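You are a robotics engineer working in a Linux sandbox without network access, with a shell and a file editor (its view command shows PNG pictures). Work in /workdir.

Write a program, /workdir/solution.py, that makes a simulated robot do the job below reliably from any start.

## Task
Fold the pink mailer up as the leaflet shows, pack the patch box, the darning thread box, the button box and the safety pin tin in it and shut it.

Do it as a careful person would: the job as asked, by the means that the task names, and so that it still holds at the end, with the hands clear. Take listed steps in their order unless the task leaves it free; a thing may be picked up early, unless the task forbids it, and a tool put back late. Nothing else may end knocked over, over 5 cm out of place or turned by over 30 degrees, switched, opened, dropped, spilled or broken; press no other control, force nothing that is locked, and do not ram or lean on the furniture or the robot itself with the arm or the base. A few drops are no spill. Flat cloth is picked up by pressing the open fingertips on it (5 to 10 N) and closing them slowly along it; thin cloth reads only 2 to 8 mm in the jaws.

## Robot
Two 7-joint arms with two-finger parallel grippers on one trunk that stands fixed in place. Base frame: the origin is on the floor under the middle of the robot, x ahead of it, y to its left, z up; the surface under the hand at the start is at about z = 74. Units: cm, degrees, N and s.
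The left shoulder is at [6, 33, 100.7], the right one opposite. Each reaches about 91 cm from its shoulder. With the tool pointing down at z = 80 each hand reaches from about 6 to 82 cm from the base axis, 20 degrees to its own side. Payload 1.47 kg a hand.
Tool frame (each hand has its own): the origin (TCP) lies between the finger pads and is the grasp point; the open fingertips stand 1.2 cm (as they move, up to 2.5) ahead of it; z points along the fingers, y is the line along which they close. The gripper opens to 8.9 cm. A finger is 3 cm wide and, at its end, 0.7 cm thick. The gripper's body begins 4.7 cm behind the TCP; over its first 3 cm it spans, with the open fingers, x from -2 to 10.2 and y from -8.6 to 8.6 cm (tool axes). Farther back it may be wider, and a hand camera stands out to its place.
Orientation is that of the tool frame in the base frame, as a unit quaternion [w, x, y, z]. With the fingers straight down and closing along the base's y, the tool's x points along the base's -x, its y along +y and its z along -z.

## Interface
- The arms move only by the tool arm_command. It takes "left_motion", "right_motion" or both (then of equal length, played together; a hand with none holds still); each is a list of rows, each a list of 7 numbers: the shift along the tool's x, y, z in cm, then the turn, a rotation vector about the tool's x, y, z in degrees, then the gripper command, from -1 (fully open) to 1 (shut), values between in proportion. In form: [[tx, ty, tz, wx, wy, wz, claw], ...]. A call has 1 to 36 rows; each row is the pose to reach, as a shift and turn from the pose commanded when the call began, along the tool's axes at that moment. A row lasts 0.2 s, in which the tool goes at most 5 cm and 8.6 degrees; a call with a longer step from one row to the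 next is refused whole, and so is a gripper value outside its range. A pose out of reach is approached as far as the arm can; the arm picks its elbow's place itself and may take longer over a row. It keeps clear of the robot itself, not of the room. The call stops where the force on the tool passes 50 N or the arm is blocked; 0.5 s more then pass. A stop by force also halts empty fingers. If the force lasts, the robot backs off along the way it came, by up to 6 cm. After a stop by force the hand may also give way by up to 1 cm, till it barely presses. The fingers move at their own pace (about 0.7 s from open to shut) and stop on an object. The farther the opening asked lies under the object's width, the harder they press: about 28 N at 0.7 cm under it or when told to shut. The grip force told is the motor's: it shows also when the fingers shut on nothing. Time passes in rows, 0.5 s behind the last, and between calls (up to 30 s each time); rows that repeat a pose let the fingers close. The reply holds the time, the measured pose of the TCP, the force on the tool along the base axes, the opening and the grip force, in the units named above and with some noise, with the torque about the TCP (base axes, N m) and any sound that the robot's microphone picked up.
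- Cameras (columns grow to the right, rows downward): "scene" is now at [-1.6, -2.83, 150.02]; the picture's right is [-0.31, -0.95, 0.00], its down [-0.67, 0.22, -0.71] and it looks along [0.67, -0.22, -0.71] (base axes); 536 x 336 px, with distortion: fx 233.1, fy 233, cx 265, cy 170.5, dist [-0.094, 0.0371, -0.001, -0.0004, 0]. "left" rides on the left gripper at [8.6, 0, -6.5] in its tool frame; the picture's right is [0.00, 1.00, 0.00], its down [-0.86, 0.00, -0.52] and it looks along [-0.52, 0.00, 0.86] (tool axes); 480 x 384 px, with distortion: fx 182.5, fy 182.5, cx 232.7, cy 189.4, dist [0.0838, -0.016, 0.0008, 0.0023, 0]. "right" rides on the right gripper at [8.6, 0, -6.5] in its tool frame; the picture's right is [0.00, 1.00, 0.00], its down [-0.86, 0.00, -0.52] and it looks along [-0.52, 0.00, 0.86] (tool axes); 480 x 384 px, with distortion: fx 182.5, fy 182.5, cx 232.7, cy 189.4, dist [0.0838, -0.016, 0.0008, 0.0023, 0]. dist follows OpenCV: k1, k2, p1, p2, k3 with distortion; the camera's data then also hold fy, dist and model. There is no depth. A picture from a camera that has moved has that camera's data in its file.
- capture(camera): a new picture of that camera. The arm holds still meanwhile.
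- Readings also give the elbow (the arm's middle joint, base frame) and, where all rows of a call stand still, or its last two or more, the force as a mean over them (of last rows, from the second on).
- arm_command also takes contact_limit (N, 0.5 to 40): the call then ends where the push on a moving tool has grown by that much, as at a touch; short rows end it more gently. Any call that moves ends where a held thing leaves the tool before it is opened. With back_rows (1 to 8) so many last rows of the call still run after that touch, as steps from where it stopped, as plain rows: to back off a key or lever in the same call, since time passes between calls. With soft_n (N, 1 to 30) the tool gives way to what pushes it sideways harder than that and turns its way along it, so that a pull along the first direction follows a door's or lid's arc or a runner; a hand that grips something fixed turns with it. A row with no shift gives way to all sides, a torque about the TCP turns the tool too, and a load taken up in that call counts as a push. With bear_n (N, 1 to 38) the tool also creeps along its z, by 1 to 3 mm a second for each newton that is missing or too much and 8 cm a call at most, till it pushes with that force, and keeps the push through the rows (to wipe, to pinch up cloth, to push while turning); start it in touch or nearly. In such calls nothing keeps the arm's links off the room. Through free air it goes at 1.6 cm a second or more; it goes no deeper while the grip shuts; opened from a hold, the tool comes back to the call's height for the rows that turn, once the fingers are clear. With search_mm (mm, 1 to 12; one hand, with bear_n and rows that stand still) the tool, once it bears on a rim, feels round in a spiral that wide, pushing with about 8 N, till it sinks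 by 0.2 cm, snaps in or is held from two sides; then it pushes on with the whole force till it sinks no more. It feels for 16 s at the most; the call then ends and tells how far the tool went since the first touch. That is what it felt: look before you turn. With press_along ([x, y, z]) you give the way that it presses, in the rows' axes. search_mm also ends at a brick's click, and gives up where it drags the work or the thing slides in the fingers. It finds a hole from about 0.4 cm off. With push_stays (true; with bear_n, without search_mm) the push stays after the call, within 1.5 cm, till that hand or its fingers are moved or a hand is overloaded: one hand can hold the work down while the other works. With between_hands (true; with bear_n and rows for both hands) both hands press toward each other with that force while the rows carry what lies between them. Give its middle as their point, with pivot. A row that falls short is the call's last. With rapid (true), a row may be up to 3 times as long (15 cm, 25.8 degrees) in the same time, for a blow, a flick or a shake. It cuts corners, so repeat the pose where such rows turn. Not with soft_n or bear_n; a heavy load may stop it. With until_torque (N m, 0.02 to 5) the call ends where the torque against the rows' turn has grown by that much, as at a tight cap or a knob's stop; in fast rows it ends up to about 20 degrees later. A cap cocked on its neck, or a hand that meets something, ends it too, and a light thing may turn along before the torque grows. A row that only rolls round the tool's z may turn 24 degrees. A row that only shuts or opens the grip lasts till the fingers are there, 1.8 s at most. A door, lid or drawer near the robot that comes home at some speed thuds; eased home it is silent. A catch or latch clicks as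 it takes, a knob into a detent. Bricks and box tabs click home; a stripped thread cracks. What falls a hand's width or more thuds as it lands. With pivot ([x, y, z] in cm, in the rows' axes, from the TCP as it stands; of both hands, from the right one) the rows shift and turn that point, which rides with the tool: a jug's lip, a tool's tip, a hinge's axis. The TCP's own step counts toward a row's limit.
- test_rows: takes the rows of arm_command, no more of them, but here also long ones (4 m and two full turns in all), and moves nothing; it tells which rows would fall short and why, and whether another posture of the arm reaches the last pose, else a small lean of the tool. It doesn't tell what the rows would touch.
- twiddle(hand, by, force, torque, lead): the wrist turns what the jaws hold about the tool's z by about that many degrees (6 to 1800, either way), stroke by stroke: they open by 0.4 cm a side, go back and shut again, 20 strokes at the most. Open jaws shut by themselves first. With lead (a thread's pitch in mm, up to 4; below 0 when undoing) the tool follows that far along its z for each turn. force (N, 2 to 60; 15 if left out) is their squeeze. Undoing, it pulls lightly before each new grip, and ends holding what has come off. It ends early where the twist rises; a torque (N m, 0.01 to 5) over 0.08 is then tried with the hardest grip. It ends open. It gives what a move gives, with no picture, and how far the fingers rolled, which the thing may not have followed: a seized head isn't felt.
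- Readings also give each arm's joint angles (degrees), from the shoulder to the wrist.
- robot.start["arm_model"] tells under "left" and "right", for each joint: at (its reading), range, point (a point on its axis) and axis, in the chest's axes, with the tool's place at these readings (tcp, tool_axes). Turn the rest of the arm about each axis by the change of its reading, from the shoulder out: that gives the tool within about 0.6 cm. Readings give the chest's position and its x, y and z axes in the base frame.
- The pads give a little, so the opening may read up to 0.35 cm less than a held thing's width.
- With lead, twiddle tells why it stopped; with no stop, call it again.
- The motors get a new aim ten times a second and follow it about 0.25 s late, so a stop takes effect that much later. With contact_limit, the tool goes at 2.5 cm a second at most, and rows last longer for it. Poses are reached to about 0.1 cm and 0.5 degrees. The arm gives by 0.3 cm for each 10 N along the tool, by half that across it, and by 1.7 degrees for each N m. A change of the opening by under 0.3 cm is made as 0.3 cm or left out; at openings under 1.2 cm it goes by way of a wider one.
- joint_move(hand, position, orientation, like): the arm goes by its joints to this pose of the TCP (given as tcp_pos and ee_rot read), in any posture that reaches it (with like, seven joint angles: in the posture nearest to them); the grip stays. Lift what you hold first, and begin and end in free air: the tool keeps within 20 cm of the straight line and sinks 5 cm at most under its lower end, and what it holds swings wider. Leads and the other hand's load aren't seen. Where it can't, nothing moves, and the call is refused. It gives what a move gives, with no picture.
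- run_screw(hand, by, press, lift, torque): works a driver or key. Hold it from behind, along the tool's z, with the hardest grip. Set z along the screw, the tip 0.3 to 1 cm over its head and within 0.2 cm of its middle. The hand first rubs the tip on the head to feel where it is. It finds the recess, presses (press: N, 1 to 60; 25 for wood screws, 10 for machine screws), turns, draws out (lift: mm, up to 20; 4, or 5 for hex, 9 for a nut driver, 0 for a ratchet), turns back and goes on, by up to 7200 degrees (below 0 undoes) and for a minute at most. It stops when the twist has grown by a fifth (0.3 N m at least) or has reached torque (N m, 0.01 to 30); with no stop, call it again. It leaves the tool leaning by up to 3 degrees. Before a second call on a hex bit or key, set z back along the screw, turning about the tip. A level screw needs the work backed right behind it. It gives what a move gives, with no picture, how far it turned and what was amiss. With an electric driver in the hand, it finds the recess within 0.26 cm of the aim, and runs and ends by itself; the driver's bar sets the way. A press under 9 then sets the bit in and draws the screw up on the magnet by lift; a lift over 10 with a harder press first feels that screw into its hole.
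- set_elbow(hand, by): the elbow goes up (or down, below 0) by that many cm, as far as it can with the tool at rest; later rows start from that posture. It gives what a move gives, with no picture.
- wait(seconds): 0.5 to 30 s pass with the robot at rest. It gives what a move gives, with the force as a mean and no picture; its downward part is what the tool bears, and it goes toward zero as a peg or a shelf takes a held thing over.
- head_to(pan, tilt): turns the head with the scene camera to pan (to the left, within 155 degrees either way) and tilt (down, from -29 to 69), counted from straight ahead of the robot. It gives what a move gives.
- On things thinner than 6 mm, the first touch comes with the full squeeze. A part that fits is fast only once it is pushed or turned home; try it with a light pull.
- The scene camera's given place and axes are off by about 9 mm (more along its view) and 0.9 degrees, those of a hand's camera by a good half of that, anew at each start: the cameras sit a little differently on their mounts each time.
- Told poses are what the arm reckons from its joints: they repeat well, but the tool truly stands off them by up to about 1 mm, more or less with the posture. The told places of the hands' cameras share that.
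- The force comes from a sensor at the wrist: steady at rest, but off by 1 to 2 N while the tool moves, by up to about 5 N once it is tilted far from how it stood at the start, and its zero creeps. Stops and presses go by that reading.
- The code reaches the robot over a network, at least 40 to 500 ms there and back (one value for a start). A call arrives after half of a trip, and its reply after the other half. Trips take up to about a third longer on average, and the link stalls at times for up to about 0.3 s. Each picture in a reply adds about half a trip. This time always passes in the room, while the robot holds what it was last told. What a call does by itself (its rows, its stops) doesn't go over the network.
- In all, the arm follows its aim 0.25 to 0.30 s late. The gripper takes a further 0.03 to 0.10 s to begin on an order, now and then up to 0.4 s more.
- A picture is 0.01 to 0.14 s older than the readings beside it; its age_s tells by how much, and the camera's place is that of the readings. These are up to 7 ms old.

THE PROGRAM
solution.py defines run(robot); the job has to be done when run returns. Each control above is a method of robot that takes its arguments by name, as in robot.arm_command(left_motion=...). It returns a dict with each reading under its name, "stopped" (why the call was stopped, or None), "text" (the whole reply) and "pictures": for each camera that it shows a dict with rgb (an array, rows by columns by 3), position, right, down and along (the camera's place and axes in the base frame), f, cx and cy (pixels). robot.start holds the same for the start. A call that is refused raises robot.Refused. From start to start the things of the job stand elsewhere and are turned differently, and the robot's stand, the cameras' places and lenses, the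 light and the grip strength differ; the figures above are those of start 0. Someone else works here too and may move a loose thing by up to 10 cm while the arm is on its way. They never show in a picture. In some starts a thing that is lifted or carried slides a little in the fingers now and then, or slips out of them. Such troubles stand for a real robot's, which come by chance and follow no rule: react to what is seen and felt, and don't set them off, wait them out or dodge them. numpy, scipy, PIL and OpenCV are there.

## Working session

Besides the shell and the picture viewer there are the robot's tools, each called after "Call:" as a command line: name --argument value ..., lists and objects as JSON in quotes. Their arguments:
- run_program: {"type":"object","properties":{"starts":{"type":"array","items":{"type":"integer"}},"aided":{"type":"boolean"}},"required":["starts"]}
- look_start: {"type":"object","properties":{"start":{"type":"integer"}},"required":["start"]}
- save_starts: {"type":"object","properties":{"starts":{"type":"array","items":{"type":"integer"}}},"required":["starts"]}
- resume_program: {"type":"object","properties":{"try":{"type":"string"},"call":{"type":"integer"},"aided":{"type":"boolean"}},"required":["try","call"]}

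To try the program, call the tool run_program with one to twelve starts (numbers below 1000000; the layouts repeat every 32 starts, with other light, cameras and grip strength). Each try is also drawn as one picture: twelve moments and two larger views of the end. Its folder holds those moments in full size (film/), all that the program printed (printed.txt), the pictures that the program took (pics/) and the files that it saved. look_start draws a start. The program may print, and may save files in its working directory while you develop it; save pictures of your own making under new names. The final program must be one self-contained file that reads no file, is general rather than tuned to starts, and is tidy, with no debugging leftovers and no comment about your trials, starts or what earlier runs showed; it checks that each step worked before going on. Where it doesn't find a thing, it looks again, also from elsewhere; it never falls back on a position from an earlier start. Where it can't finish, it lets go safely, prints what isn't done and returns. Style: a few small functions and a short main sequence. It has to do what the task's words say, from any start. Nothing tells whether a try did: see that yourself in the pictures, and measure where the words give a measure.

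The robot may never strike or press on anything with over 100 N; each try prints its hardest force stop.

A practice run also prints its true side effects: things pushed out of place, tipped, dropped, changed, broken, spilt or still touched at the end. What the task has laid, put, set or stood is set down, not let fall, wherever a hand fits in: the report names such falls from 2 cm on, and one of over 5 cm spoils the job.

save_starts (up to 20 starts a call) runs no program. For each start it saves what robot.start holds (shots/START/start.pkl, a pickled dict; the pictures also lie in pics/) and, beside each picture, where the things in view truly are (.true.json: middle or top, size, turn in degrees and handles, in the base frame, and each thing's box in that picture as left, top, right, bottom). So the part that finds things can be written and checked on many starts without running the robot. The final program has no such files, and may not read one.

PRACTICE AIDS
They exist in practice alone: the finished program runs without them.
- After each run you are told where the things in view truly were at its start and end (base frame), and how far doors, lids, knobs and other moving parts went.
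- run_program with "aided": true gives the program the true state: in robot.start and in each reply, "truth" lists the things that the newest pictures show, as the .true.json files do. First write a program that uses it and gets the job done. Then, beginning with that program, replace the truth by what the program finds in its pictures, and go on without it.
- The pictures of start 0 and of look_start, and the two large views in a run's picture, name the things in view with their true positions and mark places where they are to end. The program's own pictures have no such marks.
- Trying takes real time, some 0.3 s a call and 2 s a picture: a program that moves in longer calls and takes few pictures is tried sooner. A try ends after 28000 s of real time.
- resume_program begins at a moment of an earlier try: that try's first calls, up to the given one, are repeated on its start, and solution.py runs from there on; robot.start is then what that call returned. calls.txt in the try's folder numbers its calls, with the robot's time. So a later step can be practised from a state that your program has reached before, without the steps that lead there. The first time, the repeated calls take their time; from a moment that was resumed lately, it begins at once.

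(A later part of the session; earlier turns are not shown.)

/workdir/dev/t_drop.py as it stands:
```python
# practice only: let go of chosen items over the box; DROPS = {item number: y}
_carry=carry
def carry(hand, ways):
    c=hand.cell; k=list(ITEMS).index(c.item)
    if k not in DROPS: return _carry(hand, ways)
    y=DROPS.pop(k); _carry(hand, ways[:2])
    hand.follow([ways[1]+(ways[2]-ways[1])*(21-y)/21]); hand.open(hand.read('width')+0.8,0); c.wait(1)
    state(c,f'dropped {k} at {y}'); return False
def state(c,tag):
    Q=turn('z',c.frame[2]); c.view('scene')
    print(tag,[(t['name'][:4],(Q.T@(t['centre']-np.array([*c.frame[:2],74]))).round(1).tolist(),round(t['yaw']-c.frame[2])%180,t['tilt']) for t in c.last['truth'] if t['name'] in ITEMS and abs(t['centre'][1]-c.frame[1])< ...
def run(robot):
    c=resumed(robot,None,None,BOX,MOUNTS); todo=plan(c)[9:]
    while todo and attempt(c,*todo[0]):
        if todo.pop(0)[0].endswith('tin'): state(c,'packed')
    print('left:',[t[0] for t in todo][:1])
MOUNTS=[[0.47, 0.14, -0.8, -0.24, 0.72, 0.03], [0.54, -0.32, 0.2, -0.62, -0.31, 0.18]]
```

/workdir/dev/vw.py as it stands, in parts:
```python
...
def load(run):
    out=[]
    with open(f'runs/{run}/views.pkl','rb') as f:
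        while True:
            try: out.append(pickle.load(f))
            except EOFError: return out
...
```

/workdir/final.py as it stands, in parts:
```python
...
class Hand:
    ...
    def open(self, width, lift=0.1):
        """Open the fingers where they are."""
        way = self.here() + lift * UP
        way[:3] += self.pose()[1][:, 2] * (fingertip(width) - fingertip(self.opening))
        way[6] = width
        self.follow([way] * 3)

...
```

```bash
cd /workdir && python3 - <<'E'
from PIL import Image,ImageDraw
import glob,json
n=lambda p:int(p.split('/')[-1].split('_')[0])
im=Image.new('RGB',(1600,640))
for r,run in enumerate(('090_start3024','090_start3045')):
    P=sorted(glob.glob(f'runs/{run}/pics/*.png'),key=n)[-14:]
    print([(n(p),p.split('_')[-1][0],[round(v) for v in json.load(open(p[:-4]+'.json'))['position']]) for p in P])
    for k,p in enumerate(P[-4:]):
        t=Image.open(p).convert('RGB').resize((400,320)); ImageDraw.Draw(t).text((4,4),p.split('/')[-1],fill='yellow'); im.paste(t,(400*k,320*r))
im.save('tmp/m.png')
E
tail -14 runs/090_start3024/calls.txt | awk '{printf "%s:%s ",$1,substr($4,1,3)}'
```

```text
[(409, 'l', [61, -1, 89]), (412, 'l', [38, 3, 104]), (413, 'r', [34, -23, 104]), (414, 'l', [38, 3, 104]), (415, 'r', [34, -23, 104]), (417, 'l', [42, -11, 98]), (420, 'l', [52, 14, 105]), (423, 'r', [44, -37, 105]), (426, 'l', [72, 8, 104]), (430, 'l', [57, -1, 95]), (432, 'l', [53, 0, 94]), (434, 'l', [57, -1, 88]), (436, 'l', [53, 0, 89]), (438, 'l', [61, -1, 88])]
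[(546, 'l', [40, 15, 105]), (547, 'r', [34, -11, 104]), (548, 'l', [40, 15, 105]), (549, 'r', [34, -11, 104]), (551, 'l', [43, 2, 98]), (555, 'l', [55, 25, 105]), (558, 'r', [42, -25, 105]), (561, 'l', [73, 18, 104]), (564, 'r', [62, -27, 104]), (567, 'l', [43, 21, 107]), (570, 'l', [56, 11, 95]), (572, 'l', [56, 11, 89]), (574, 'l', [52, 12, 89]), (576, 'l', [60, 10, 89])]
378:cap 379:joi 380:arm 381:cap 382:arm 383:cap 384:arm 385:cap 386:arm 387:cap 388:arm 389:cap 390:arm 391:joi 
```

View /workdir/tmp/m.png

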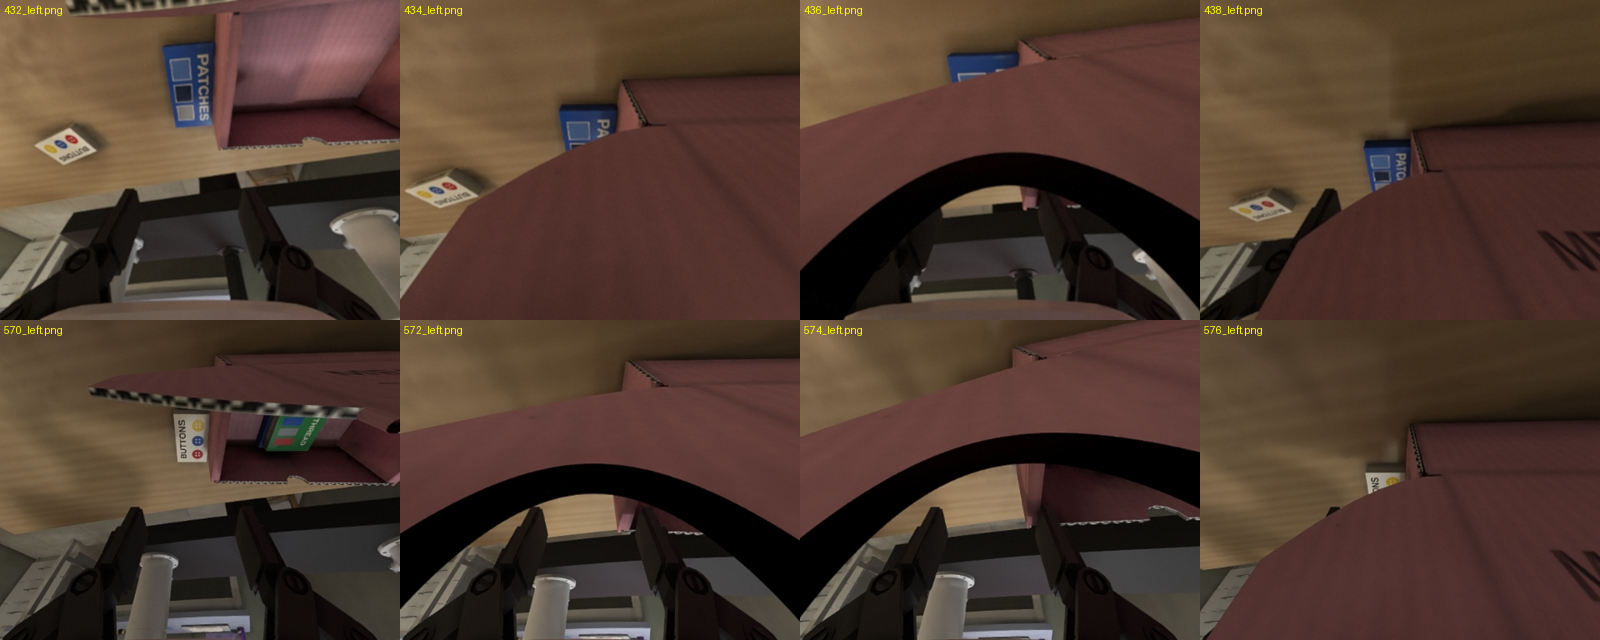

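```bash
cd /workdir && wc -l final.py dev/*.py && cat dev/core.py
```

```text
  1029 final.py
     5 dev/an.py
   196 dev/core.py
   174 dev/dbg.py
    10 dev/e1.py
    31 dev/e10.py
    23 dev/e11.py
    14 dev/e12.py
    15 dev/e13.py
    19 dev/e14.py
    11 dev/e15.py
    13 dev/e16.py
    22 dev/e2.py
    34 dev/e3.py
    33 dev/e4.py
    39 dev/e5.py
    23 dev/e6.py
    35 dev/e7.py
    22 dev/e8.py
    28 dev/e9.py
     6 dev/ed.py
     9 dev/elb.py
     9 dev/held.py
   117 dev/lay.py
   112 dev/lib0.py
    49 dev/main.py
    13 dev/mont.py
    27 dev/montage.py
    40 dev/s1.py
   239 dev/sight.py
   428 dev/steps.py
    13 dev/sum.py
     0 dev/t.py
    20 dev/t_all.py
    17 dev/t_drop.py
    12 dev/t_pack.py
    17 dev/top.py
     6 dev/tr.py
    20 dev/vi.py
    27 dev/vw.py
  2957 total
"""Fold the pink mailer as its leaflet shows, pack the four items in it and shut it.

Lengths are in cm and angles in degrees. Places on the mailer are given in its own frame: the origin lies on the
table under the middle of its base, x points toward the lid and y to the side of the hand that does the work.
"""
import re
from collections import namedtuple
from contextlib import suppress

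import cv2
import numpy as np
from scipy.ndimage import map_coordinates
from scipy.optimize import least_squares
from scipy.spatial.transform import Rotation

TABLE = 74.0
DOWN = np.diag([-1.0, 1.0, -1.0])
UP = np.eye(7)[2]
POSTURE = (0, -10, 0, 130, 20, 65, -80)
OVER_BLANK, BEFORE_BOX = (-1, 25, 19, 0, 35, 270), (-10, 17, 19, 0, 30, 270)


class Failed(Exception):
    """A step did not have its effect."""


def check(condition, trouble):
    if not condition:
        raise Failed(trouble)


def turn(axis, degrees):
    return Rotation.from_euler(axis, degrees, degrees=True).as_matrix()


def cs(degrees):
    return np.array([np.cos(np.radians(degrees)), np.sin(np.radians(degrees))])


def wrapped(degrees):
    return (degrees + 180) % 360 - 180


def fingertip(width):
    """How far the fingertips stand ahead of the TCP at this opening."""
    link = np.arccos((width / 2 - 0.9) / 5.5) - np.radians(49.85)
    return 1.2 + 3.5465 * np.sin(link) + 4.2039 * (np.cos(link) - 1)


def attitude(lean_x, lean_y, spin):
    """Tool axes with the wrist leaning toward +x and +y and the camera at the bearing spin."""
    return Rotation.from_rotvec([-lean_y, lean_x, 0], degrees=True).as_matrix() @ turn('z', spin - 180) @ DOWN


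def tool_pose(way):
    axes = attitude(*way[3:6])
    return way[:3] - axes[:, 2] * fingertip(way[6]), axes


class Hand:
    """One arm. A waypoint is (fingertip x, y, z, lean x, lean y, spin, opening)."""

    def __init__(self, cell, name):
        self.cell, self.name = cell, name
        self.side = 1 if name == 'left' else -1
        self.opening = float(self.read('width'))

    def read(self, key):
        return np.array(self.cell.last[f'{self.name}_{key}'], float)

    def pose(self):
        return self.read('tcp_pos'), Rotation.from_quat(np.roll(self.read('ee_rot'), -1)).as_matrix()

    def here(self):
        """The measured pose as a waypoint in the base frame, with the opening last asked."""
        place, axes = self.pose()
        up = -axes[:2, 2]
        lean = up / max(np.linalg.norm(up), 1e-9) * np.degrees(np.arccos(np.clip(-axes[2, 2], -1, 1)))
        flat = attitude(*lean, 0).T @ axes
        spin = np.degrees(np.arctan2(-flat[1, 0], flat[0, 0]))
        wound = self.side * (self.read('joint angles')[6] + 350)
        spin += 360 * round((wound - spin) / 360)
        return np.array([*(place + axes[:, 2] * fingertip(self.opening)), *lean, spin, self.opening])

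    def height(self):
        return self.here()[2] - TABLE

    def way(self, frame, x, y, z, lean_x, lean_y, spin, width):
        """A waypoint given in a frame on the table, with y and spin counted toward this hand's own side."""
        flat = turn('z', frame[2])[:2, :2]
        return np.array([*(frame[:2] + flat @ [x, self.side * y]), TABLE + z,
                         *(flat @ [lean_x, self.side * lean_y]), frame[2] + self.side * spin, width])

    def steps(self, ways, speed):
        """Waypoints one row apart, along straight legs from here through these."""
        out, last = [], self.here()
        for way in ways:
            shift = np.linalg.norm(tool_pose(way)[0] - tool_pose(last)[0]) / speed
            count = int(max(1, np.ceil(max(shift, np.linalg.norm((way - last)[3:6]) / 7.5))))
            out += [last + (way - last) * k / count for k in range(1, count + 1)]
            last = way
        return out

    def rows(self, ways):
        place, axes = self.pose()
        rows = []
        for way in ways:
            to_place, to_axes = tool_pose(way)
            twist = Rotation.from_matrix(axes.T @ to_axes).as_rotvec(degrees=True)
            rows.append([*(axes.T @ (to_place - place)), *twist, np.clip(1 - 2 * way[6] / 8.9, -1, 1)])
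        return np.array(rows).tolist()

    def follow(self, ways, speed=4.0, **options):
        """Play the waypoints at that many cm a row; tells whether a touch ended the move."""
        todo = self.steps(ways, speed)
        while todo:
            part = (todo + todo[-1:])[:36]
            reply = self.cell.call('arm_command', **{f'{self.name}_motion': self.rows(part)}, **options)
            stop = reply['stopped'] or ''
            row = re.search(r'in row (\d+)', stop)
            done = max(int(row[1]) - 2, 0) if row else len(part)
            self.opening = part[:done + 1][-1][6]
            if 'as was asked' in stop:
                return True
            check(not stop or 'left the tool' in stop, stop)
            todo = self.steps(todo[done:], 4.0)
        check(options or np.linalg.norm((self.here() - ways[-1])[:3]) < 4, f'the {self.name} hand fell short')
        return False

    def go(self, *spots, speed=4.0, **options):
        """Follow waypoints given in the mailer's frame."""
        return self.follow([self.way(self.cell.frame, *spot) for spot in spots], speed, **options)

    def bear(self, ways, force, along=(0, 0, -1), **options):
        """Follow the waypoints while pushing with that force along a direction of the base frame."""
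        self.follow(ways, 1.0, bear_n=force, press_along=(self.pose()[1].T @ along).tolist(), **options)

    def press(self, force):
        """Bear straight down and ease off any side load; the push stays until the hand moves again."""
        self.bear([self.here()] * 4, force, push_stays=True)
        for _ in range(6):
            way = self.here()
            way[:2] += self.read('contact_force')[:2] / 12
            self.bear([way] * 4, force, push_stays=True)
            if self.read('contact_force')[2] > 0.6 * force:
                return
        raise Failed(f'the {self.name} hand finds nothing to bear on')

    def open(self, width, lift=0.1):
        """Open the fingers where they are."""
        way = self.here() + lift * UP
        way[:3] += self.pose()[1][:, 2] * (fingertip(width) - fingertip(self.opening))
        way[6] = width
        self.follow([way] * 3)

    def rise(self, height):
        if self.height() < height - 1:
            self.follow([self.here() + (height - self.height()) * UP])

    def park(self, higher=0):
        """Wait beside the mailer, the camera looking at it and the elbow over the shoulder."""
        way = self.way(self.cell.frame, *self.cell.lookout, self.opening) + higher * UP
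        if abs(self.here() - way).max() > 3:
            self.rise(14)
            place, axes = tool_pose(way)
            reply = self.cell.call('joint_move', hand=self.name, position=place.tolist(), like=POSTURE,
                                   orientation=np.roll(Rotation.from_matrix(axes).as_quat(), 1).tolist())
            check(not reply['stopped'], reply['stopped'])

    def view(self):
        return self.cell.view(self.name)


class Cell:
    """The robot, and what is known of the mailer: its frame (x, y, yaw), its outline and where to see that from."""

    def __init__(self, robot):
        self.robot, self.last, self.clicks = robot, robot.start, 0
        self.hands = self.left, self.right = Hand(self, 'left'), Hand(self, 'right')
        self.left.other, self.right.other = self.right, self.left
        self.mounts = {camera: np.zeros(6) for camera in ('left', 'right', 'scene')}
        self.frame, self.outline, self.lookout = np.array([50.0, 0, 0]), BLANK, OVER_BLANK

    def call(self, control, **arguments):
        try:
            self.last = {**self.last, **getattr(self.robot, control)(**arguments)}
        except self.robot.Refused as refusal:
            raise Failed(f'a move was refused: {refusal}') from None
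        self.clicks += 'click' in self.last['text']
        return self.last

    def wait(self, seconds):
        self.call('wait', seconds=seconds)

    def view(self, camera):
        return View(self.call('capture', camera=camera)['pictures'][camera], self.mounts[camera])
```

```bash
cd /workdir && cat dev/steps.py
```

```text
# ---------------------------------------------------------------- front and back walls

# How far the creases round the base lie from its middle, and the height of the walls.
FRONT, BACK, SIDE, RIM = 5.13, 5.16, 9.32, 7.85
HOLD = (0, 35, 270)


def pin(hand, x, y, width, force=32):
    """Hold the flat card down with open fingers."""
    hand.rise(10)
    hand.go((x, y, 10, *HOLD, width))
    hand.go((x, y, 3, *HOLD, width), (x, y, 1.7, *HOLD, width), speed=2.5)
    hand.press(force)


def lift_front_edge(hand):
    """Swing front wall and base up by the friction of one pad and lay them back; their creases keep a bend."""
    def place(advance, z):
        return (-8.355 + advance + 17.8 - np.sqrt(17.8 ** 2 - z ** 2), 3, z + 0.2, -2.6, 0, 270, 8.9)

    inward = np.array([*cs(hand.cell.frame[2]), 0])
    touch = hand.way(hand.cell.frame, *place(0, 0))
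    for lower in (0, 0.1, 0.2):
        hand.go(place(-3.6, 9))
        hand.go(place(-1.3, 2), place(-1.2, -lower), speed=1.5)
        hand.bear([hand.way(hand.cell.frame, *place(-1.2, 0.07 - lower))] * 14, 8, inward)
        start = (hand.here() - touch)[:3] @ inward
        hand.go(*[place(start + 0.15 * min(z, 1) + 0.01 * z, z) for z in (0.2, 0.4, 0.7, *range(1, 13))])
        held = hand.read('contact_force') @ inward < -2.5
        hand.go(*[place(start, z) for z in (12, 10, 8, 6, 4)], place(-2.5, 4), speed=2)
        if held:
            return
    raise Failed('the front edge does not come up')


def behind_front(angle, y):
    """Shut fingers against the outer face of the front wall when it stands at this angle."""
    x, z = np.array([-FRONT, 0.15]) + 6.3 * cs(180 - angle) + 0.6 * cs(270 - angle)
    return (x, y, max(z, 0.7), -40, 0, 270, 0)


def behind_lid(angle, radius=21.5):
    """Shut fingers against the outer face of back wall and lid when they stand at this angle."""
    x, z = np.array([BACK, 0.15]) + radius * cs(angle) + (0.3 + 1.5 * cs(angle)[1]) * cs(angle - 90)
    return (x, np.interp(angle, [15, 30], [6, 4]), max(z, 0.7), np.interp(angle, [10, 40], [-12, 0]),
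            np.interp(angle, [5, 25, 100, 130], [45, 80, 80, 15]), 360, 0)


def start_back_crease(c):
    """Bend the back crease a little, so that a finger gets under front wall and lid."""
    c.left.go((-12, 8, 14, -2.6, 0, 270, 8.9))
    pin(c.right, 9.3, 0, 4.5)
    c.outline = CHAINS
    lift_front_edge(c.left)


def start_front_crease(c):
    hand = c.left
    hand.go((-16, 3, max(hand.height(), 6), -40, 0, 270, 0), (-16, 3, 6, -40, 0, 270, 0),
            (-14.5, 3, 0.7, -40, 0, 270, 0), behind_front(0, 3))
    pin(hand.other, 0, 3, 2, 24)
    hand.go(*[behind_front(angle, 3) for angle in range(10, 81, 10)], speed=1.5)
    bending = hand.read('contact_force')
    hand.go(behind_front(50, 3), (-15, 3, 7, -40, 0, 270, 0))
    check(np.linalg.norm(bending - hand.read('contact_force')) > 1.2, 'the finger missed the front wall')
    hand.go((-12, 12, 16, 0, 0, 270, 0))


def raise_back(c):
    """Bend the back wall so far over that it springs back to upright."""
    hand = c.left
    if hand.other.height() > 3:
        pin(hand.other, 0, 3, 2, 24)
    look(c, [hand])
    hand.go((10, 22, 16, 0, 45, 360, 0), (26, 13, 10, -12, 45, 360, 0), (26, 10, 0.7, -12, 45, 360, 0), behind_lid(0))
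    hand.go(*[behind_lid(angle) for angle in range(10, 71, 10)], speed=2)
    hand.go(*[behind_lid(angle) for angle in range(60, 19, -10)])
    view, = look(c, [hand.other])
    check(pink_at(c, view, [25], [-5, -3, -1], 6.5) > 0.5 or pink_at(c, view, [25], [-5, -3, -1], 0) < 0.5,
          'the finger missed the lid')
    pin(hand.other, 0, 20, 8)
    hand.go(*[behind_lid(angle) for angle in range(30, 131, 10)], behind_lid(134), speed=2)
    hand.go(behind_lid(133, 8), (1.2, 4, 5.5, 0, 15, 360, 0), speed=2)
    hand.go((0.4, 4, 3.2, 0, 15, 360, 0), speed=0.5)
    for _ in range(14):
        hand.follow([hand.here() + max(2.9 - hand.height(), -0.25 * (hand.read('contact_force')[2] < 21)) * UP])
    hand.go(behind_lid(130, 9), *[behind_lid(angle) for angle in range(130, 69, -10)],
            (14, 20, 22, 0, 45, 360, 0), speed=2)
    check(min(pink_at(c, view, [17, 18], [0], 0) for view in look(c)) < 0.6, 'the back wall does not stand')


def raise_front(c):
    """Bend the front wall so far over that it springs back to upright."""
    hand = c.left
    pin(hand.other, 0, 20, 8)
    hand.go((-14, 14, 16, -10, 0, 270, 0), (-15, -3, 9, -40, 0, 270, 0), (-14.5, -3, 1.5, -40, 0, 270, 0),
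            behind_front(10, -3))
    hand.go(*[behind_front(angle, -3) for angle in range(20, 146, 5)], speed=1.5)
    hand.press(13)
    c.wait(10)
    hand.go(*[behind_front(angle, -3) for angle in range(130, 59, -10)], (-12, 6, 12, -40, 0, 270, 0),
            (-8, 22, 16, *HOLD, 0))
    check(max(pink_at(c, view, [-8.5], [-5, 0, 5], 0) for view in look(c)) < 0.5, 'the front wall does not stand')


# ---------------------------------------------------------------- ears and side walls

def pinch_front(hand):
    """Hold the box by its front wall, upright and down on the table."""
    hand.go((-FRONT - 0.5, 14, 16, *HOLD, 6), (-FRONT - 0.5, 4.3, 14, *HOLD, 6))
    hand.go((-FRONT - 0.5, 4.3, 5, *HOLD, 6), (-FRONT, 4.3, 5, *HOLD, 3), speed=2)
    hand.go(*[(-FRONT, 4.3, 5, *HOLD, width) for width in (2, 1.5, 1, 0.5, 0, 0, 0)])
    check(0.15 < hand.read('width') < 0.5, 'the front wall is not between the fingers')
    hand.press(7)


def fold_ear(hand, end):
    """Push the ear at this end (-1 front, 1 back) far into the box, so that it springs back to square."""
    pose = (0, 45, 540, 0)
    path = [(11, 15), (11, 11.2), (9.2, 11.7)] if end > 0 else [(9.5, 15), (9, 12.3)]
    path += [(FRONT + 1.5, 9.46) + 3.6 * cs(90 + angle) + 0.15 * cs(angle) for angle in range(-24, 76, 12)]
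    path += [(1.7, 9.6), (1.6, 7.5), (1.6, 6.1)]
    spots = [(end * x, y, 1.1, *pose) for x, y in path]
    hand.go((end * 10, 19, 6, *pose), spots[0])
    hand.go(*spots[1:], speed=1)
    hand.cell.wait(3)
    hand.go((end * 1.6, 12, 1.5, *pose), (end * 1.6, 18, 5, *pose), speed=2)


def fold_ears(c, hand):
    place = c.frame[:2]
    pinch_front(hand.other)
    hand.go((-8, 22, 16, 0, 45, 360, 0), (-8, 22, 16, 0, 45, 540, 0))
    for end in (-1, 1):
        fold_ear(hand, end)
    hand.go((-4, 22, 16, 0, 45, 540, 0), (-4, 22, 16, 0, 45, 360, 0))
    hand.other.open(5)
    view = look(c)[c.hands.index(hand)]
    check(np.linalg.norm(c.frame[:2] - place) < 0.6, 'the box slid away from the finger')
    check(pink_at(c, view, [-5.9, 6.4], hand.side * np.array([11, 12]), 0) < 0.3, 'an ear still sticks out')


def behind_side(angle):
    """Fingers against the outer face of the inner side wall, which rolls over the outer one from 90 degrees on."""
    hinge, radius = ((SIDE, 0.15), 13.3) if angle <= 90 else ((SIDE, RIM), 5.6)
    pose = (np.interp(angle, [60, 100], [0, -10]), np.interp(angle, [60, 100, 150], [40, 10, 0]),
            np.interp(angle, [60, 120], [270, 180]))
    width = np.interp(angle, [120, 180], [0, 6])
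    normal = cs(angle - 90)
    gap = 0.15 + abs(normal @ attitude(*pose)[1:, :2]) @ [1.5, 0.65]
    y, z = hinge + radius * cs(angle) + gap * normal
    return (-1, y + width / 2, z, *pose, width)


def press_tabs(hand):
    """Press on the top of a side wall with the roots of the fingers; tells whether it went down all the way."""
    hand.go(*[(-0.3, 9, hand.height() + 0.1, -10, 0, 180, 2)] * 3)
    hand.go((-0.3, 9, 2.2, -10, 0, 180, 2))
    hand.bear([hand.here()] * 8, 12)
    down = hand.height() < 1.45
    hand.open(3.5, 0.5)
    return down


def latch_side(hand):
    """Squeeze the inner wall against the outer one, deeper each time, until its tabs click into the base."""
    clicks = hand.cell.clicks
    hand.go((-0.3, 7.2, 3.7, -10, 0, 180, 6), speed=0.7)
    for z in (3.7, 2.6, 2.3, 2.0):
        for widths in (np.linspace(hand.opening, 2, 8), np.linspace(2, 1.5, 8), np.linspace(1.5, 0, 8)):
            hand.go(*[(-0.3, 9.5 - max(width, 1) / 2, z, -10, 0, 180, width) for width in widths])
        hand.cell.wait(2)
        check(hand.read('width') > 0.7, 'the side wall is not between the fingers')
        if hand.read('width') > 1.5:
            hand.open(3)
        elif press_tabs(hand) or hand.cell.clicks > clicks:
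            return
    hand.rise(14)
    raise Failed('the tabs do not click home')


def fold_side(c, hand):
    """Tip the box to get under this side, raise the outer wall and roll the inner one over the ears."""
    holder = hand.other
    c.outline, c.lookout = HALF_BOX if hand is c.left else BOX, BEFORE_BOX
    pinch_front(holder)
    level = holder.here()
    holder.follow([level + holder.way(c.frame, 0, 1.15, 0.93, 0, 12, 0, 0) - holder.way(c.frame, *[0] * 7)], 0.3)
    hand.go((-2, 26, 16, 0, 40, 270, 0), (-1, 27.5, 8, 0, 40, 270, 0), (-1, 27.2, 3.3, 0, 40, 270, 0))
    hand.go(behind_side(20), behind_side(30), speed=1.5)
    holder.follow([level], 0.3)
    holder.press(7)
    hand.go(*[behind_side(angle) for angle in range(40, 91, 10)], speed=2)
    hand.go(*[behind_side(angle) for angle in range(100, 181, 10)], speed=1)
    latch_side(hand)
    hand.rise(14)
    hand.go((-3, 20, 16, 0, 10, 240, 2))
    holder.open(5)
    look(c)


# ---------------------------------------------------------------- packing

CARRY = (-10, 0, 180)
ON_TABLE = grid(np.arange(28, 82), np.arange(-64, 65), np.arange(0, 180, 15))
ROUND_ITEM = grid(np.arange(-12, 13), np.arange(-12, 13), np.arange(0, 180, 10))
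SEARCH_FROM = [(8, 30, 22, 10, 0, 210), (16, 24, 20, -10, 20, 330), (-8, 26, 24, 0, 10, 270)]


def find_item(c, item, first):
    """Look for an item over both sides of the table, from several places."""
    for place in (*SEARCH_FROM, c.lookout):
        for hand in (first, first.other):
            hand.go((*place, 8.9))
            pose = spot_item(hand.view(), item, ON_TABLE)
            hand.park()
            if pose is not None:
                return pose
    raise Failed('it is not in sight')


def across(hand, item, pose):
    """The frame in which to grip an item, turned so that the camera keeps off the box."""
    lowest = 35 if abs(pose[1] - hand.cell.frame[1]) > 29 else 125
    turned = 55 if item is ITEMS['safety pin tin'] else (hand.side * pose[2] - lowest) % 180
    return np.array([*pose[:2], hand.side * (lowest + turned)])


def drag_clear(hand, item, pose):
    """Slide an item by its top toward bare table, to make room for the fingers."""
    hand.rise(14)
    view = hand.view()
    pose = spot_item(view, item, pose + ROUND_ITEM)
    check(pose is not None, 'it is not where it was')
    shifts = 5 * cs(np.arange(0, 360, 30)).T
    spots, frame = shifts[:, None] + grid(range(-4, 5), range(-9, 10)), across(hand, item, pose)
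    free = is_table(view.colour(placed(spots, frame), 0)) | (abs(spots) < abs(item.points).max(0) + 1).all(-1)
    top = hand.way([*pose[:2], 0], 0, 0, 0, -10, 10, 270, 1.5)
    hand.follow([top + 14 * UP, top + 8 * UP])
    hand.follow([top + 0.5 * UP], 0.4, contact_limit=3)
    way = hand.here()
    way[:2] += turn('z', frame[2])[:2, :2] @ shifts[free.mean(1).argmax()]
    hand.bear([hand.here()] * 3 + [way], 5)


def pick_up(hand, item, pose):
    """Come down on an item, looking again on the way, and grip it. Gives the frame that it lay in."""
    def lower(z, room, speed, aside=0):
        way = hand.way(across(hand, item, pose), aside, 0, z, *CARRY, width + room)
        if hand.follow([way], speed, **{'contact_limit': 6} if z < 5 else {}):
            drag_clear(hand, item, pose)
            raise Failed('there was no room for the fingers')

    def sight(z):
        for aside in (0, 4, -4):
            lower(z, 2.5, 3, aside)
            seen = spot_item(hand.view(), item, pose + ROUND_ITEM)
            if seen is not None:
                return seen
        raise Failed('it is not where it was')

    width = 2 * abs(item.points[:, 1]).max()
    for z in (14, 8, 3.5):
        for _ in range(4):
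            last, pose = pose, sight(z)
            if np.linalg.norm((pose - last)[:2]) < 1.5:
                break
            hand.rise(8)
    lower(2.6, 1.3, 1.5)
    lower(0.55, 1.3, 0.5)
    frame = across(hand, item, pose)
    hand.follow([hand.way(frame, 0, 0, 0.55, *CARRY, width + room) for room in (0.6, 0, -1, -1, -1)])
    check(abs(hand.read('width') - width) < 0.4, 'the grip missed it')
    return frame


def carry(hand, ways):
    """Follow the waypoints as long as the hand keeps what it holds; tells whether it did."""
    width = hand.read('width')
    for way in ways:
        hand.follow([way])
        if abs(hand.read('width') - width) > 0.4:
            print('An item slipped out of the fingers.')
            return False
    return True


def set_down(hand, frame, x, level):
    """Lower what the hand holds until it bears; lets go and tells so only if that is not far over this level."""
    width, hold = hand.read('width'), hand.opening
    if not hand.follow([hand.way(frame, x, 0, level + 1.6, *CARRY, hold)], 0.5, contact_limit=5):
        hand.follow([hand.way(frame, x, 0, 0.1, *CARRY, hold)], 0.3, contact_limit=3)
    rests = hand.height() < min(level + 2, RIM - 1.5)
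    if rests:
        hand.open(width + 1, 0.05)
    hand.rise(11.5)
    return rests


def showing(c, item):
    """How much of the inside of the box shows an item's colour from straight above."""
    look(c)
    c.left.go((-4, 6, 13.5, 0, 15, 270, 0), speed=2)
    colours = c.left.view().colour(placed(grid(np.arange(-4.5, 4.6, 0.3), np.arange(-8, 8.1, 0.3)), c.frame), 3)
    c.left.go((*c.lookout, 0))
    return is_tinted(colours, item.tint).mean()


def pack(c, name):
    """Lay an item in the middle of the box, on those that are in it."""
    item, count = ITEMS[name], list(ITEMS).index(name)
    before = showing(c, item)
    pose = find_item(c, item, c.hands[count % 2])
    hand = c.left if pose[1] > c.frame[1] else c.right
    home = pick_up(hand, item, pose)
    hold = hand.opening
    way_in = [hand.way(home, 0, 0, 10.5, *CARRY, hold), hand.way(c.frame, -1.5, 21, 10.5, *CARRY, hold),
              hand.way(c.frame, 0.35, 0, 10.5, *CARRY, hold)]
    if carry(hand, way_in) and not set_down(hand, c.frame, 0.35, 0.3 + 1.63 * count) and carry(hand, way_in[::-1]):
        set_down(hand, home, 0, 0.3)
    if abs(hand.here()[1] - c.frame[1]) < 12:
        hand.go((-4, 4, 14, *CARRY, hand.opening), (-8, 20, 16, -10, 0, 250, 6))
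    check(showing(c, item) > before + 0.04, 'it is not in the box')


# ---------------------------------------------------------------- the lid

TO_RIM = [(-6, 15, 18, -5, 15, 235, 8), (-5, 8, 15, -15, 0, 180, 8)]


def hold_rim(hand):
    """Hold the box down by the rim of its front wall."""
    pose = (-25, 0, 180, 8)
    hand.go(*TO_RIM, (-FRONT, 1, 11, *pose))
    hand.go((-FRONT, 1, 8.5, *pose), speed=1.5)
    hand.press(20)
    check(abs(hand.height() - RIM) < 0.8, 'the hand does not bear on the rim')


def leave_rim(hand):
    hand.rise(14)
    hand.go(*TO_RIM[::-1])


def round_wing(angle):
    """One finger behind the lid, the other one on the wing when it is bent by this angle."""
    x, y = np.array([BACK, 8.22]) + np.interp(angle, [110, 160], [5.3, 3.4]) * cs(90 + angle) + 0.15 * cs(angle)
    front = x + np.interp(angle, [70, 90], [0.65, 0])
    back = BACK + np.interp(angle, [90, 135], [2, 0.15])
    return ((front + back) / 2, y + 0.75, 11.7, 0, 60, 450, back - front)


def fold_wing(c, hand):
    """Bend a wing almost onto the lid, so that it springs back to square."""
    hold_rim(hand.other)
    hand.go((1, 23, 18, 0, 35, 360, 1), (9, 20, 15, 0, 60, 450, 1), (8.5, 14.3, 11.7, 0, 60, 450, 1))
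    hand.go(*[round_wing(angle) for angle in (*range(0, 140, 10), *range(140, 161, 5))], speed=1)
    c.wait(3)
    hand.go(*[round_wing(angle) for angle in range(150, 79, -10)], (3.5, 19, 14, 0, 60, 450, 7), speed=2)
    hand.go((0, 24, 18, 0, 35, 360, 6))
    leave_rim(hand.other)
    view = look(c)[c.hands.index(hand)]
    check(pink_at(c, view, [BACK], hand.side * np.array([12.5, 13.5]), 13) < 0.5, 'the wing still sticks out')


def on_flap(angle, width, y=5.2):
    """Level fingers about the tuck flap when it is bent by this angle."""
    lid = np.interp(angle, [0, 20], [0, 8])
    x, z = np.array([BACK, RIM]) + 9.96 * cs(90 + lid) + 4.3 * cs(90 + lid + angle)
    return (x, y, z, 0, 90, 450 - lid - angle, width)


def fold_flap(c):
    hand = c.left
    hold_rim(hand.other)
    hand.go((2, 22, 20, 0, 50, 380, 5), on_flap(0, 5, 16), on_flap(0, 5), speed=3)
    hand.go(*[on_flap(0, width) for width in (4, 3, 2, 1, 0, 0, 0)])
    check(0.15 < hand.read('width') < 0.5, 'the flap is not between the fingers')
    hand.go(*[on_flap(angle, 0) for angle in range(5, 91, 5)])
    c.wait(3)
    check(hand.read('width') > 0.15, 'the flap slipped out of the fingers')
    hand.go(*[on_flap(angle, 0) for angle in range(80, 49, -10)], *[on_flap(50, 3)] * 3, on_flap(50, 3, 16))


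def leave_flap(c):
    if c.right.height() < 14:
        c.left.go((-4, 24, 22, 0, 30, 360, 7))
        leave_rim(c.right)
    look(c)


def astride_flap(lid, flap, width=5):
    """Open fingers over the crease between lid and flap, one on each, when they are at these angles."""
    x, z = np.array([BACK, RIM]) + 9.96 * cs(90 + lid) + 0.15 / cs(flap / 2)[0] * cs(lid + flap / 2)
    back, front = np.tan(np.radians([lid, 180 - lid - flap]))
    depth = width / (back + front)
    return (x + depth * back - width / 2, 0, z - depth, 0, 0, 270, width)


def on_lid(lid):
    """The rear one of the open fingers on the lid when it is at this angle."""
    x, z = np.array([BACK, RIM]) + 4.3 * cs(90 + lid) + 0.15 * cs(lid)
    width = np.interp(lid, [62, 80], [5, 8])
    return (x - width / 2, 0, z, 0, 0, 270, width)


def shut_lid(c):
    """Lead the flap in behind the front wall and press the lid home."""
    hand = c.left
    hand.go((-2, 16, 27, 0, 0, 270, 7), (3.5, 0, 26, 0, 0, 270, 7))
    hand.go((3.2, 0, 18, 0, 0, 270, 7), speed=1.5)
    for lid, flap in ((8, 92), (14, 97), (20, 104), (28, 112), (36, 120), (44, 126), (50, 128), (56, 127), (62, 121)):
        hand.go(astride_flap(lid, flap), speed=1)
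    for lid in range(68, 93, 6):
        hand.go(on_lid(lid), speed=1)
    hand.rise(18)
    hand.go((-3.5, 0, 18, 0, 0, 180, 8), (-3.5, 0, 9.5, 0, 0, 180, 8), speed=2.5)
    hand.press(12)
    check(hand.height() < RIM + 0.3, 'the lid does not go down')
    c.wait(10)
    hand.rise(14)
    hand.go((-3, 20, 16, 0, 10, 240, 6))
    left, right = look(c)
    outside = (pink_at(c, left, [-1, 0, 1], [12], RIM), pink_at(c, right, [-1, 0, 1], [-12], RIM),
               pink_at(c, left, [-6.5], [0, 3, 6], 0))
    check(max(outside) < 0.5, 'a wing or the flap is outside the box')
```

```bash
cd /workdir && cat dev/main.py; cat dev/drop.sh; cat mk.sh; cat dev/dbg.py
```

```text
# ---------------------------------------------------------------- the job

def let_go(c):
    """Open the hands and take them up and aside."""
    for hand in sorted(c.hands, key=Hand.height, reverse=True):
        with suppress(Failed):
            if hand.read('gripper_force') > 5 and hand.read('width') > 0.1:
                hand.open(min(hand.read('width') + 1.5, 8.9))
            hand.rise(19)
            hand.park()


def attempt(c, name, step, *arguments):
    """Do a step, if need be again after a new look; tells whether it worked."""
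    for count in range(6):
        try:
            if count and step is not lay_square:
                look(c)
            step(c, *arguments)
            return True
        except Failed as trouble:
            print(f'Trouble trying to {name}: {trouble}.')
            let_go(c)
    return False


def plan(c):
    return [('lay the blank square', lay_square),
            ('start the back crease', start_back_crease),
            ('start the front crease', start_front_crease),
            ('raise the back wall', raise_back),
            ('raise the front wall', raise_front),
            *[(f'fold the {hand.name} ears', fold_ears, hand) for hand in c.hands],
            *[(f'fold and latch the {hand.name} side', fold_side, hand) for hand in c.hands],
            *[(f'pack the {name}', pack, name) for name in ITEMS],
            *[(f'fold the {hand.name} wing', fold_wing, hand) for hand in c.hands],
            ('fold the tuck flap', fold_flap),
            ('clear the hands', leave_flap),
            ('shut the lid', shut_lid)]


def run(robot):
    c = Cell(robot)
    todo = plan(c)
    while todo and attempt(c, *todo[0]):
        todo.pop(0)
    print('Not done: ' + '; '.join(step[0] for step in todo) if todo else 'The mailer is folded, packed and shut.')
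(cat dev/t_drop.py; echo "DROPS=$1") > dev/t.py; sh mk.sh
cat dev/core.py dev/sight.py dev/lay.py dev/steps.py dev/main.py > final.py; cat final.py dev/dbg.py dev/t.py > solution.py; python3 -m py_compile solution.py

# ---------------- development helpers ----------------
def dprint(*a,**k):
    with open('log.txt','a') as f: print(*a,file=f)
np.set_printoptions(precision=1, suppress=True, linewidth=200)
_SH={'left':'L','right':'R','front':'f','back':'b','ear':'E','wall':'W','inner':'i','outer':'o','top':'t','lid':'l','wing':'G','tuck':'T','flap':''}
ANG={}
def angles(r):
    a={''.join(_SH[w] for w in t['name'].split()[2:]):t['now'] for t in r.get('truth',[]) if 'now' in t}
    ANG.update(a); return a
def thing(r,name='pink mailer'):
    for t in r.get('truth',[]):
        if t['name']==name: return t
def true_frame(c):
    m=thing(c.last)
    if m: c.frame=np.array([*m['centre'][:2],(m['yaw']+90+180)%360-180])
    return c.frame
def dbg_panels(A):
    g=lambda k:A.get(k,0.)
    def H(p,ax,a):
        T=np.eye(4); R=Rotation.from_rotvec(np.array(ax,float)*a,degrees=True).as_matrix(); p=np.array([*p,.15]); T[:3,:3]=R; T[:3,3]=p-R@p; return T
    rect=lambda x0,x1,y0,y1:[(x0,y0),(x1,y0),(x1,y1),(x0,y1)]
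    P={'base':(np.eye(4),rect(-5.15,5.15,-9.3,9.3))}
    f=H((-5.13,0),(0,1,0),g('fW')); b=H((5.16,0),(0,-1,0),g('bW')); l=b@H((12.88,0),(0,-1,0),g('l'))
    P['fW']=(f,rect(-12.8,-5.13,-9,9)); P['bW']=(b,rect(5.16,12.88,-9,9)); P['l']=(l,rect(12.88,22.84,-8.22,8.22))
    P['T']=(l@H((22.84,0),(0,-1,0),g('T')),[(22.84,-7.75),(28.5,-7.75),(29.85,-6.4),(29.85,6.4),(28.5,7.75),(22.84,7.75)])
    for n,s in (('L',1),('R',-1)):
        m=lambda q,sx=1:[(sx*x,s*y) for x,y in q]; ax=(s,0,0)
        ear=[(5.45,9),(12.65,9),(12.55,11.2),(11.1,13.7),(5.45,13.7)]
        P[n+'fE']=(f@H((0,9*s),ax,g(n+'fE')),m(ear,-1)); P[n+'bE']=(b@H((0,9*s),ax,g(n+'bE')),m(ear))
        P[n+'G']=(l@H((0,8.22*s),ax,g(n+'lG')),m([(13.1,8.22),(13.3,9.6),(14.3,11.7),(16,13.8),(18,15.2),(19.8,14.5),(21.2,11.6),(22.3,8.22)]))
        o=H((0,9.32*s),ax,g(n+'oW')); t=o@H((0,17.02*s),ax,g(n+'Wt')); i=t@H((0,17.7*s),ax,g(n+'iW'))
        P[n+'oW']=(o,m(rect(-5.3,5.3,9.32,17.02))); P[n+'iW']=(i,m([(-4.9,17.7),(4.9,17.7),(4.6,25.3),(-4.6,25.3)]))
    return P
def dbg_grip(w):
    t=fingertip(w); out={}
    def box(x0,x1,y0,y1,z0,z1,s=.8):
        g=np.meshgrid(*[np.linspace(a,b,max(2,int(abs(b-a)/s)+1)) for a,b in ((x0,x1),(y0,y1),(z0,z1))]); return np.stack(g,-1).reshape(-1,3)
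    both=lambda p:np.vstack([p,p*[1,-1,1]])
    out['tip']=both(box(-1.5,1.5,w/2,w/2+.6,t-1.1,t-.05,.3))
    out['finger']=both(box(-1.4,1.4,w/2,w/2+1.15,t-4,t-1.2,.4))
    k=5+.41*w
    out['knuckle']=both(np.vstack([box(-1.5,1.5,w/2+1,w/2+2.5,t-5.7,t-5.2,.6),box(-1.6,1.6,1,k,-5,-3.8,.6)]))
    out['body']=box(-3.7,3.7,-4.6,4.6,-12,-6,1.2); out['palm']=box(-2,2,-4,4,-6,-4.7,1.)
    out['conn']=box(-5.8,-3.7,-1.5,1.5,-12.2,-8.3,1.); out['cam']=box(3.7,11,-2.1,2.1,-10,-6.6,1.)
    out['wrist']=box(-4,4,-4,4,-28,-12,2.)
    return out
def dbg_near(c,h,A=None,lim=.45,way=None):
    place,axes=h.pose() if way is None else tool_pose(way); w=float(h.read('width')) if way is None else way[6]
    Q=turn('z',c.frame[2]); M=np.array([*c.frame[:2],TABLE]); res=[]
    pan=dbg_panels(ANG if A is None else A)
    for gn,p in dbg_grip(max(w,0)).items():
        q=(p@axes.T+place-M)@Q
        if gn!='tip' and q[:,2].min()<lim: res.append(f'{gn}-table{q[:,2].min():.1f}')
        for pn,(T,poly) in pan.items():
            u=(q-T[:3,3])@T[:3,:3]; v=u[abs(u[:,2]-.15)<lim+.3]
            if not len(v): continue
            poly=np.array(poly); e=np.roll(poly,-1,0)-poly; n=np.c_[e[:,1],-e[:,0]]/np.linalg.norm(e,axis=1)[:,None]
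            if (n[0]@(poly.mean(0)-poly[0]))>0: n=-n
            d=np.hypot(np.maximum(((v[:,None,:2]-poly)*n).sum(-1).max(1),0),np.maximum(abs(v[:,2]-.15)-.15,0)).min()
            if d<lim: res.append(f'{gn}-{pn}{d:.1f}')
    return res
def dbg_hands(pa,wa,pb,wb):
    from scipy.spatial import cKDTree
    P=[np.vstack(list(dbg_grip(max(w,0)).values()))@p[1].T+p[0] for p,w in ((pa,wa),(pb,wb))]
    return cKDTree(P[0]).query(P[1][::3],distance_upper_bound=4)[0].min()
_last={}
import sys,pickle
def caller():
    f=sys._getframe(1); names=[]
    while f:
        n=f.f_code.co_name
        if n in ('attempt','run'): break
        if n not in ('_dcall','call','follow','go','bear','_dview','view','wait','log','caller','<listcomp>','<genexpr>','_dspot','_dspoti','_dpink','_dsteps','sight'): names.append(n)
        f=f.f_back
    return '<'.join(names[:2])
def log(c,tag='',h=None,full=False):
    r=c.last; A=angles(r); m=thing(r); Q=turn('z',c.frame[2]); s=f'#{c.n} {tag}'
    for k in ([h] if h else []):
        s+=f" {k.name[0].upper()}{(Q.T@(k.here()[:3]-[*c.frame[:2],TABLE]))} F{Q.T@k.read('contact_force')}"
        if k.read('gripper_force')>5 and k.read('width')>.1: s+=f" w{k.read('width'):.2f}"
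    s+=' '+' '.join(f'{k}={v:.0f}' for k,v in sorted(A.items()) if (abs(v-_last.get(k,0))>1.5 or full and abs(v)>1.5))
    _last.update({k:v for k,v in A.items() if abs(v-_last.get(k,0))>1.5})
    if m:
        d=np.r_[Q[:2,:2].T@(m['centre'][:2]-c.frame[:2]),(m['yaw']+90-c.frame[2]+180)%360-180]
        if abs(d[:2]).max()>.25 or abs(d[2])>1.4 or m['tilt']>1: s+=f" dM{d} tilt{m['tilt']}"
    if h and h.read('gripper_force')>5 and h.read('width')>3.5 and 'pack' in tag:
        for k in [c.item]:
            t=thing(r,k)
            if t:
                y=h.here()[5]-180; s+=f" held{turn('z',-y)@(t['centre']-h.here()[:3])} yaw{(t['yaw']-y+90)%180-90:.0f} tilt{t.get('tilt')} t{r['clock']:.1f}"; break
    dprint(s)
_call=Cell.call; Cell.n=0
def _dcall(c,control,**a):
    r=_call(c,control,**a); c.n+=1; angles(r)
    for h in c.hands:
        if f'{h.name}_motion' in a and not r['stopped']: h.opening=(1-a[f'{h.name}_motion'][-1][6])*4.45
    with open('trace.txt','a') as f: f.write(repr((c.n,control,[(h.here().round(1).tolist(),r[h.name+'_joint angles'],r[h.name+'_elbow']) for h in (c.left,c.right)],dict(ANG),caller()))+'\n')
    ex=[x for x in r['text'].split('head pan, tilt')[-1].split('\n')[1:] if x and not x.startswith(('stops so far','Pictures','truth','hardest press'))]
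    ex+=[l for l in r['text'].split('head pan, tilt')[0].split('\n') if 'reach' in l or 'sound' in l or 'hear' in l]
    ex=[x.replace('; the commanded pose is now the measured one','') for x in ex if 'as much as was asked' not in x]
    if control!='capture': log(c,caller()+(' JM' if control=='joint_move' else ''),c.left if 'left_motion' in a else c.right if 'right_motion' in a else None)
    if ex and control!='capture': dprint(f'  !{c.n} {caller()}',' | '.join(ex)[:220],flush=True)
    return r
Cell.call=_dcall
_steps=Hand.steps
def _dsteps(h,ways,speed):
    out=_steps(h,ways,speed); o=h.other
    if out and np.linalg.norm(np.array(out)[:,:3]-o.here()[:3],axis=1).min()<35:
        d=min(dbg_hands(tool_pose(w),w[6],o.pose(),float(o.read('width'))) for w in out[::max(1,len(out)//8)]+[out[-1]])
        if d<.8: dprint(f'  !{h.cell.n+1} HANDS {d:.1f} {caller()}')
    return out
Hand.steps=_dsteps
_spot=spot
def _dspot(views,what,poses):
    pose=_spot(views,what,poses); c=_cell[0]; name=next((k for k,v in ITEMS.items() if v is what),'pink mailer'); t=thing(c.last,name); e=''
    if pose is None: dprint(f'  see#{c.n} {name[:4]} NONE {caller()}'); return
    if t:
        e=pose-[*t['centre'][:2],t['yaw']+90*(name[1]=='i')]; e[2]=wrapped(e[2]) if name[1]=='i' else (e[2]+90)%180-90
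        e=np.array2string(e,precision=2)
    ag=fit(views,what,pose)[1]
    dprint(f'  see#{c.n} {name[:4]} {pose} err{e} share {ag.any(0).mean():.2f} {caller()}')
    return pose
spot=_dspot
_spoti=spot_item
def _dspoti(view,what,poses):
    pose=_spoti(view,what,poses); c=_cell[0]; name=next(k for k,v in ITEMS.items() if v is what); t=thing(c.last,name); e=''
    if pose is None: dprint(f'  see#{c.n} {name[:4]} NONE {caller()}'); return
    if t:
        e=pose-[*t['centre'][:2],t['yaw']]; e[2]=((e[2]+90)%180-90)*(name[0]!='s'); e=np.array2string(e,precision=2)
    dprint(f'  see#{c.n} {name[:4]} {pose} err{e} share {likeness(view,what,pose[None],.12)[0]:.2f} {caller()}')
    return pose
spot_item=_dspoti
_pink=pink_at
def _dpink(c,*a):
    v=_pink(c,*a); dprint(f'  pink#{c.n} {v:.2f} {caller()}'); return v
pink_at=_dpink
_fit=fit
def _dfit(views,what,pose,mounts=()):
    r=_fit(views,what,pose,mounts)
    if mounts: dprint('  mounts',*mounts,np.array2string(r[1].mean(1),precision=2))
    return r
fit=_dfit
_cell=[]; _init=Cell.__init__
def _dinit(c,robot): _init(c,robot); _cell[:]=[c]
Cell.__init__=_dinit
_view=Cell.view
def _dview(c,camera):
    v=_view(c,camera)
    with open('views.pkl','ab') as f: pickle.dump((c.n,camera,{**v.picture,'rgb':cv2.imencode('.png',v.picture['rgb'])[1]},v.mount.copy(),c.frame.copy(),c.last.get('truth'),caller()),f)
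    return v
Cell.view=_dview
_attempt=attempt
def attempt(c,name,*a):
    c.item=a[-1]
    dprint(f'>> {c.n} {name} | frame={c.frame.round(2).tolist()} mounts={[m.round(2).tolist() for m in c.mounts.values()][:2]}'); ok=_attempt(c,name,*a)
    dprint(f'== {c.n} {name} {ok}',' '.join(f'{k}={v:.0f}' for k,v in sorted(ANG.items()) if abs(v)>1.5)); return ok
_check=check
def check(cond,trouble):
    if not cond: dprint(f'  FAIL#{_cell[0].n} {trouble}')
    _check(cond,trouble)
def resumed(robot,frame=None,openings=None,outline=None,mounts=None):
    c=Cell(robot)
    for h,o in zip(c.hands,openings or (None,None)):
        if o is not None: h.opening=o
    if frame is None: true_frame(c)
    else: c.frame=np.array(frame,float)
    if outline is not None: c.outline=outline
    if outline is BOX or outline is HALF_BOX: c.lookout=BEFORE_BOX
    for k,m in zip(('left','right'),mounts or ()): c.mounts[k][:]=m
    return c
_showing=showing
def showing(c,item):
    v=_showing(c,item); dprint(f'  show#{c.n} {v:.3f}'); return v
```

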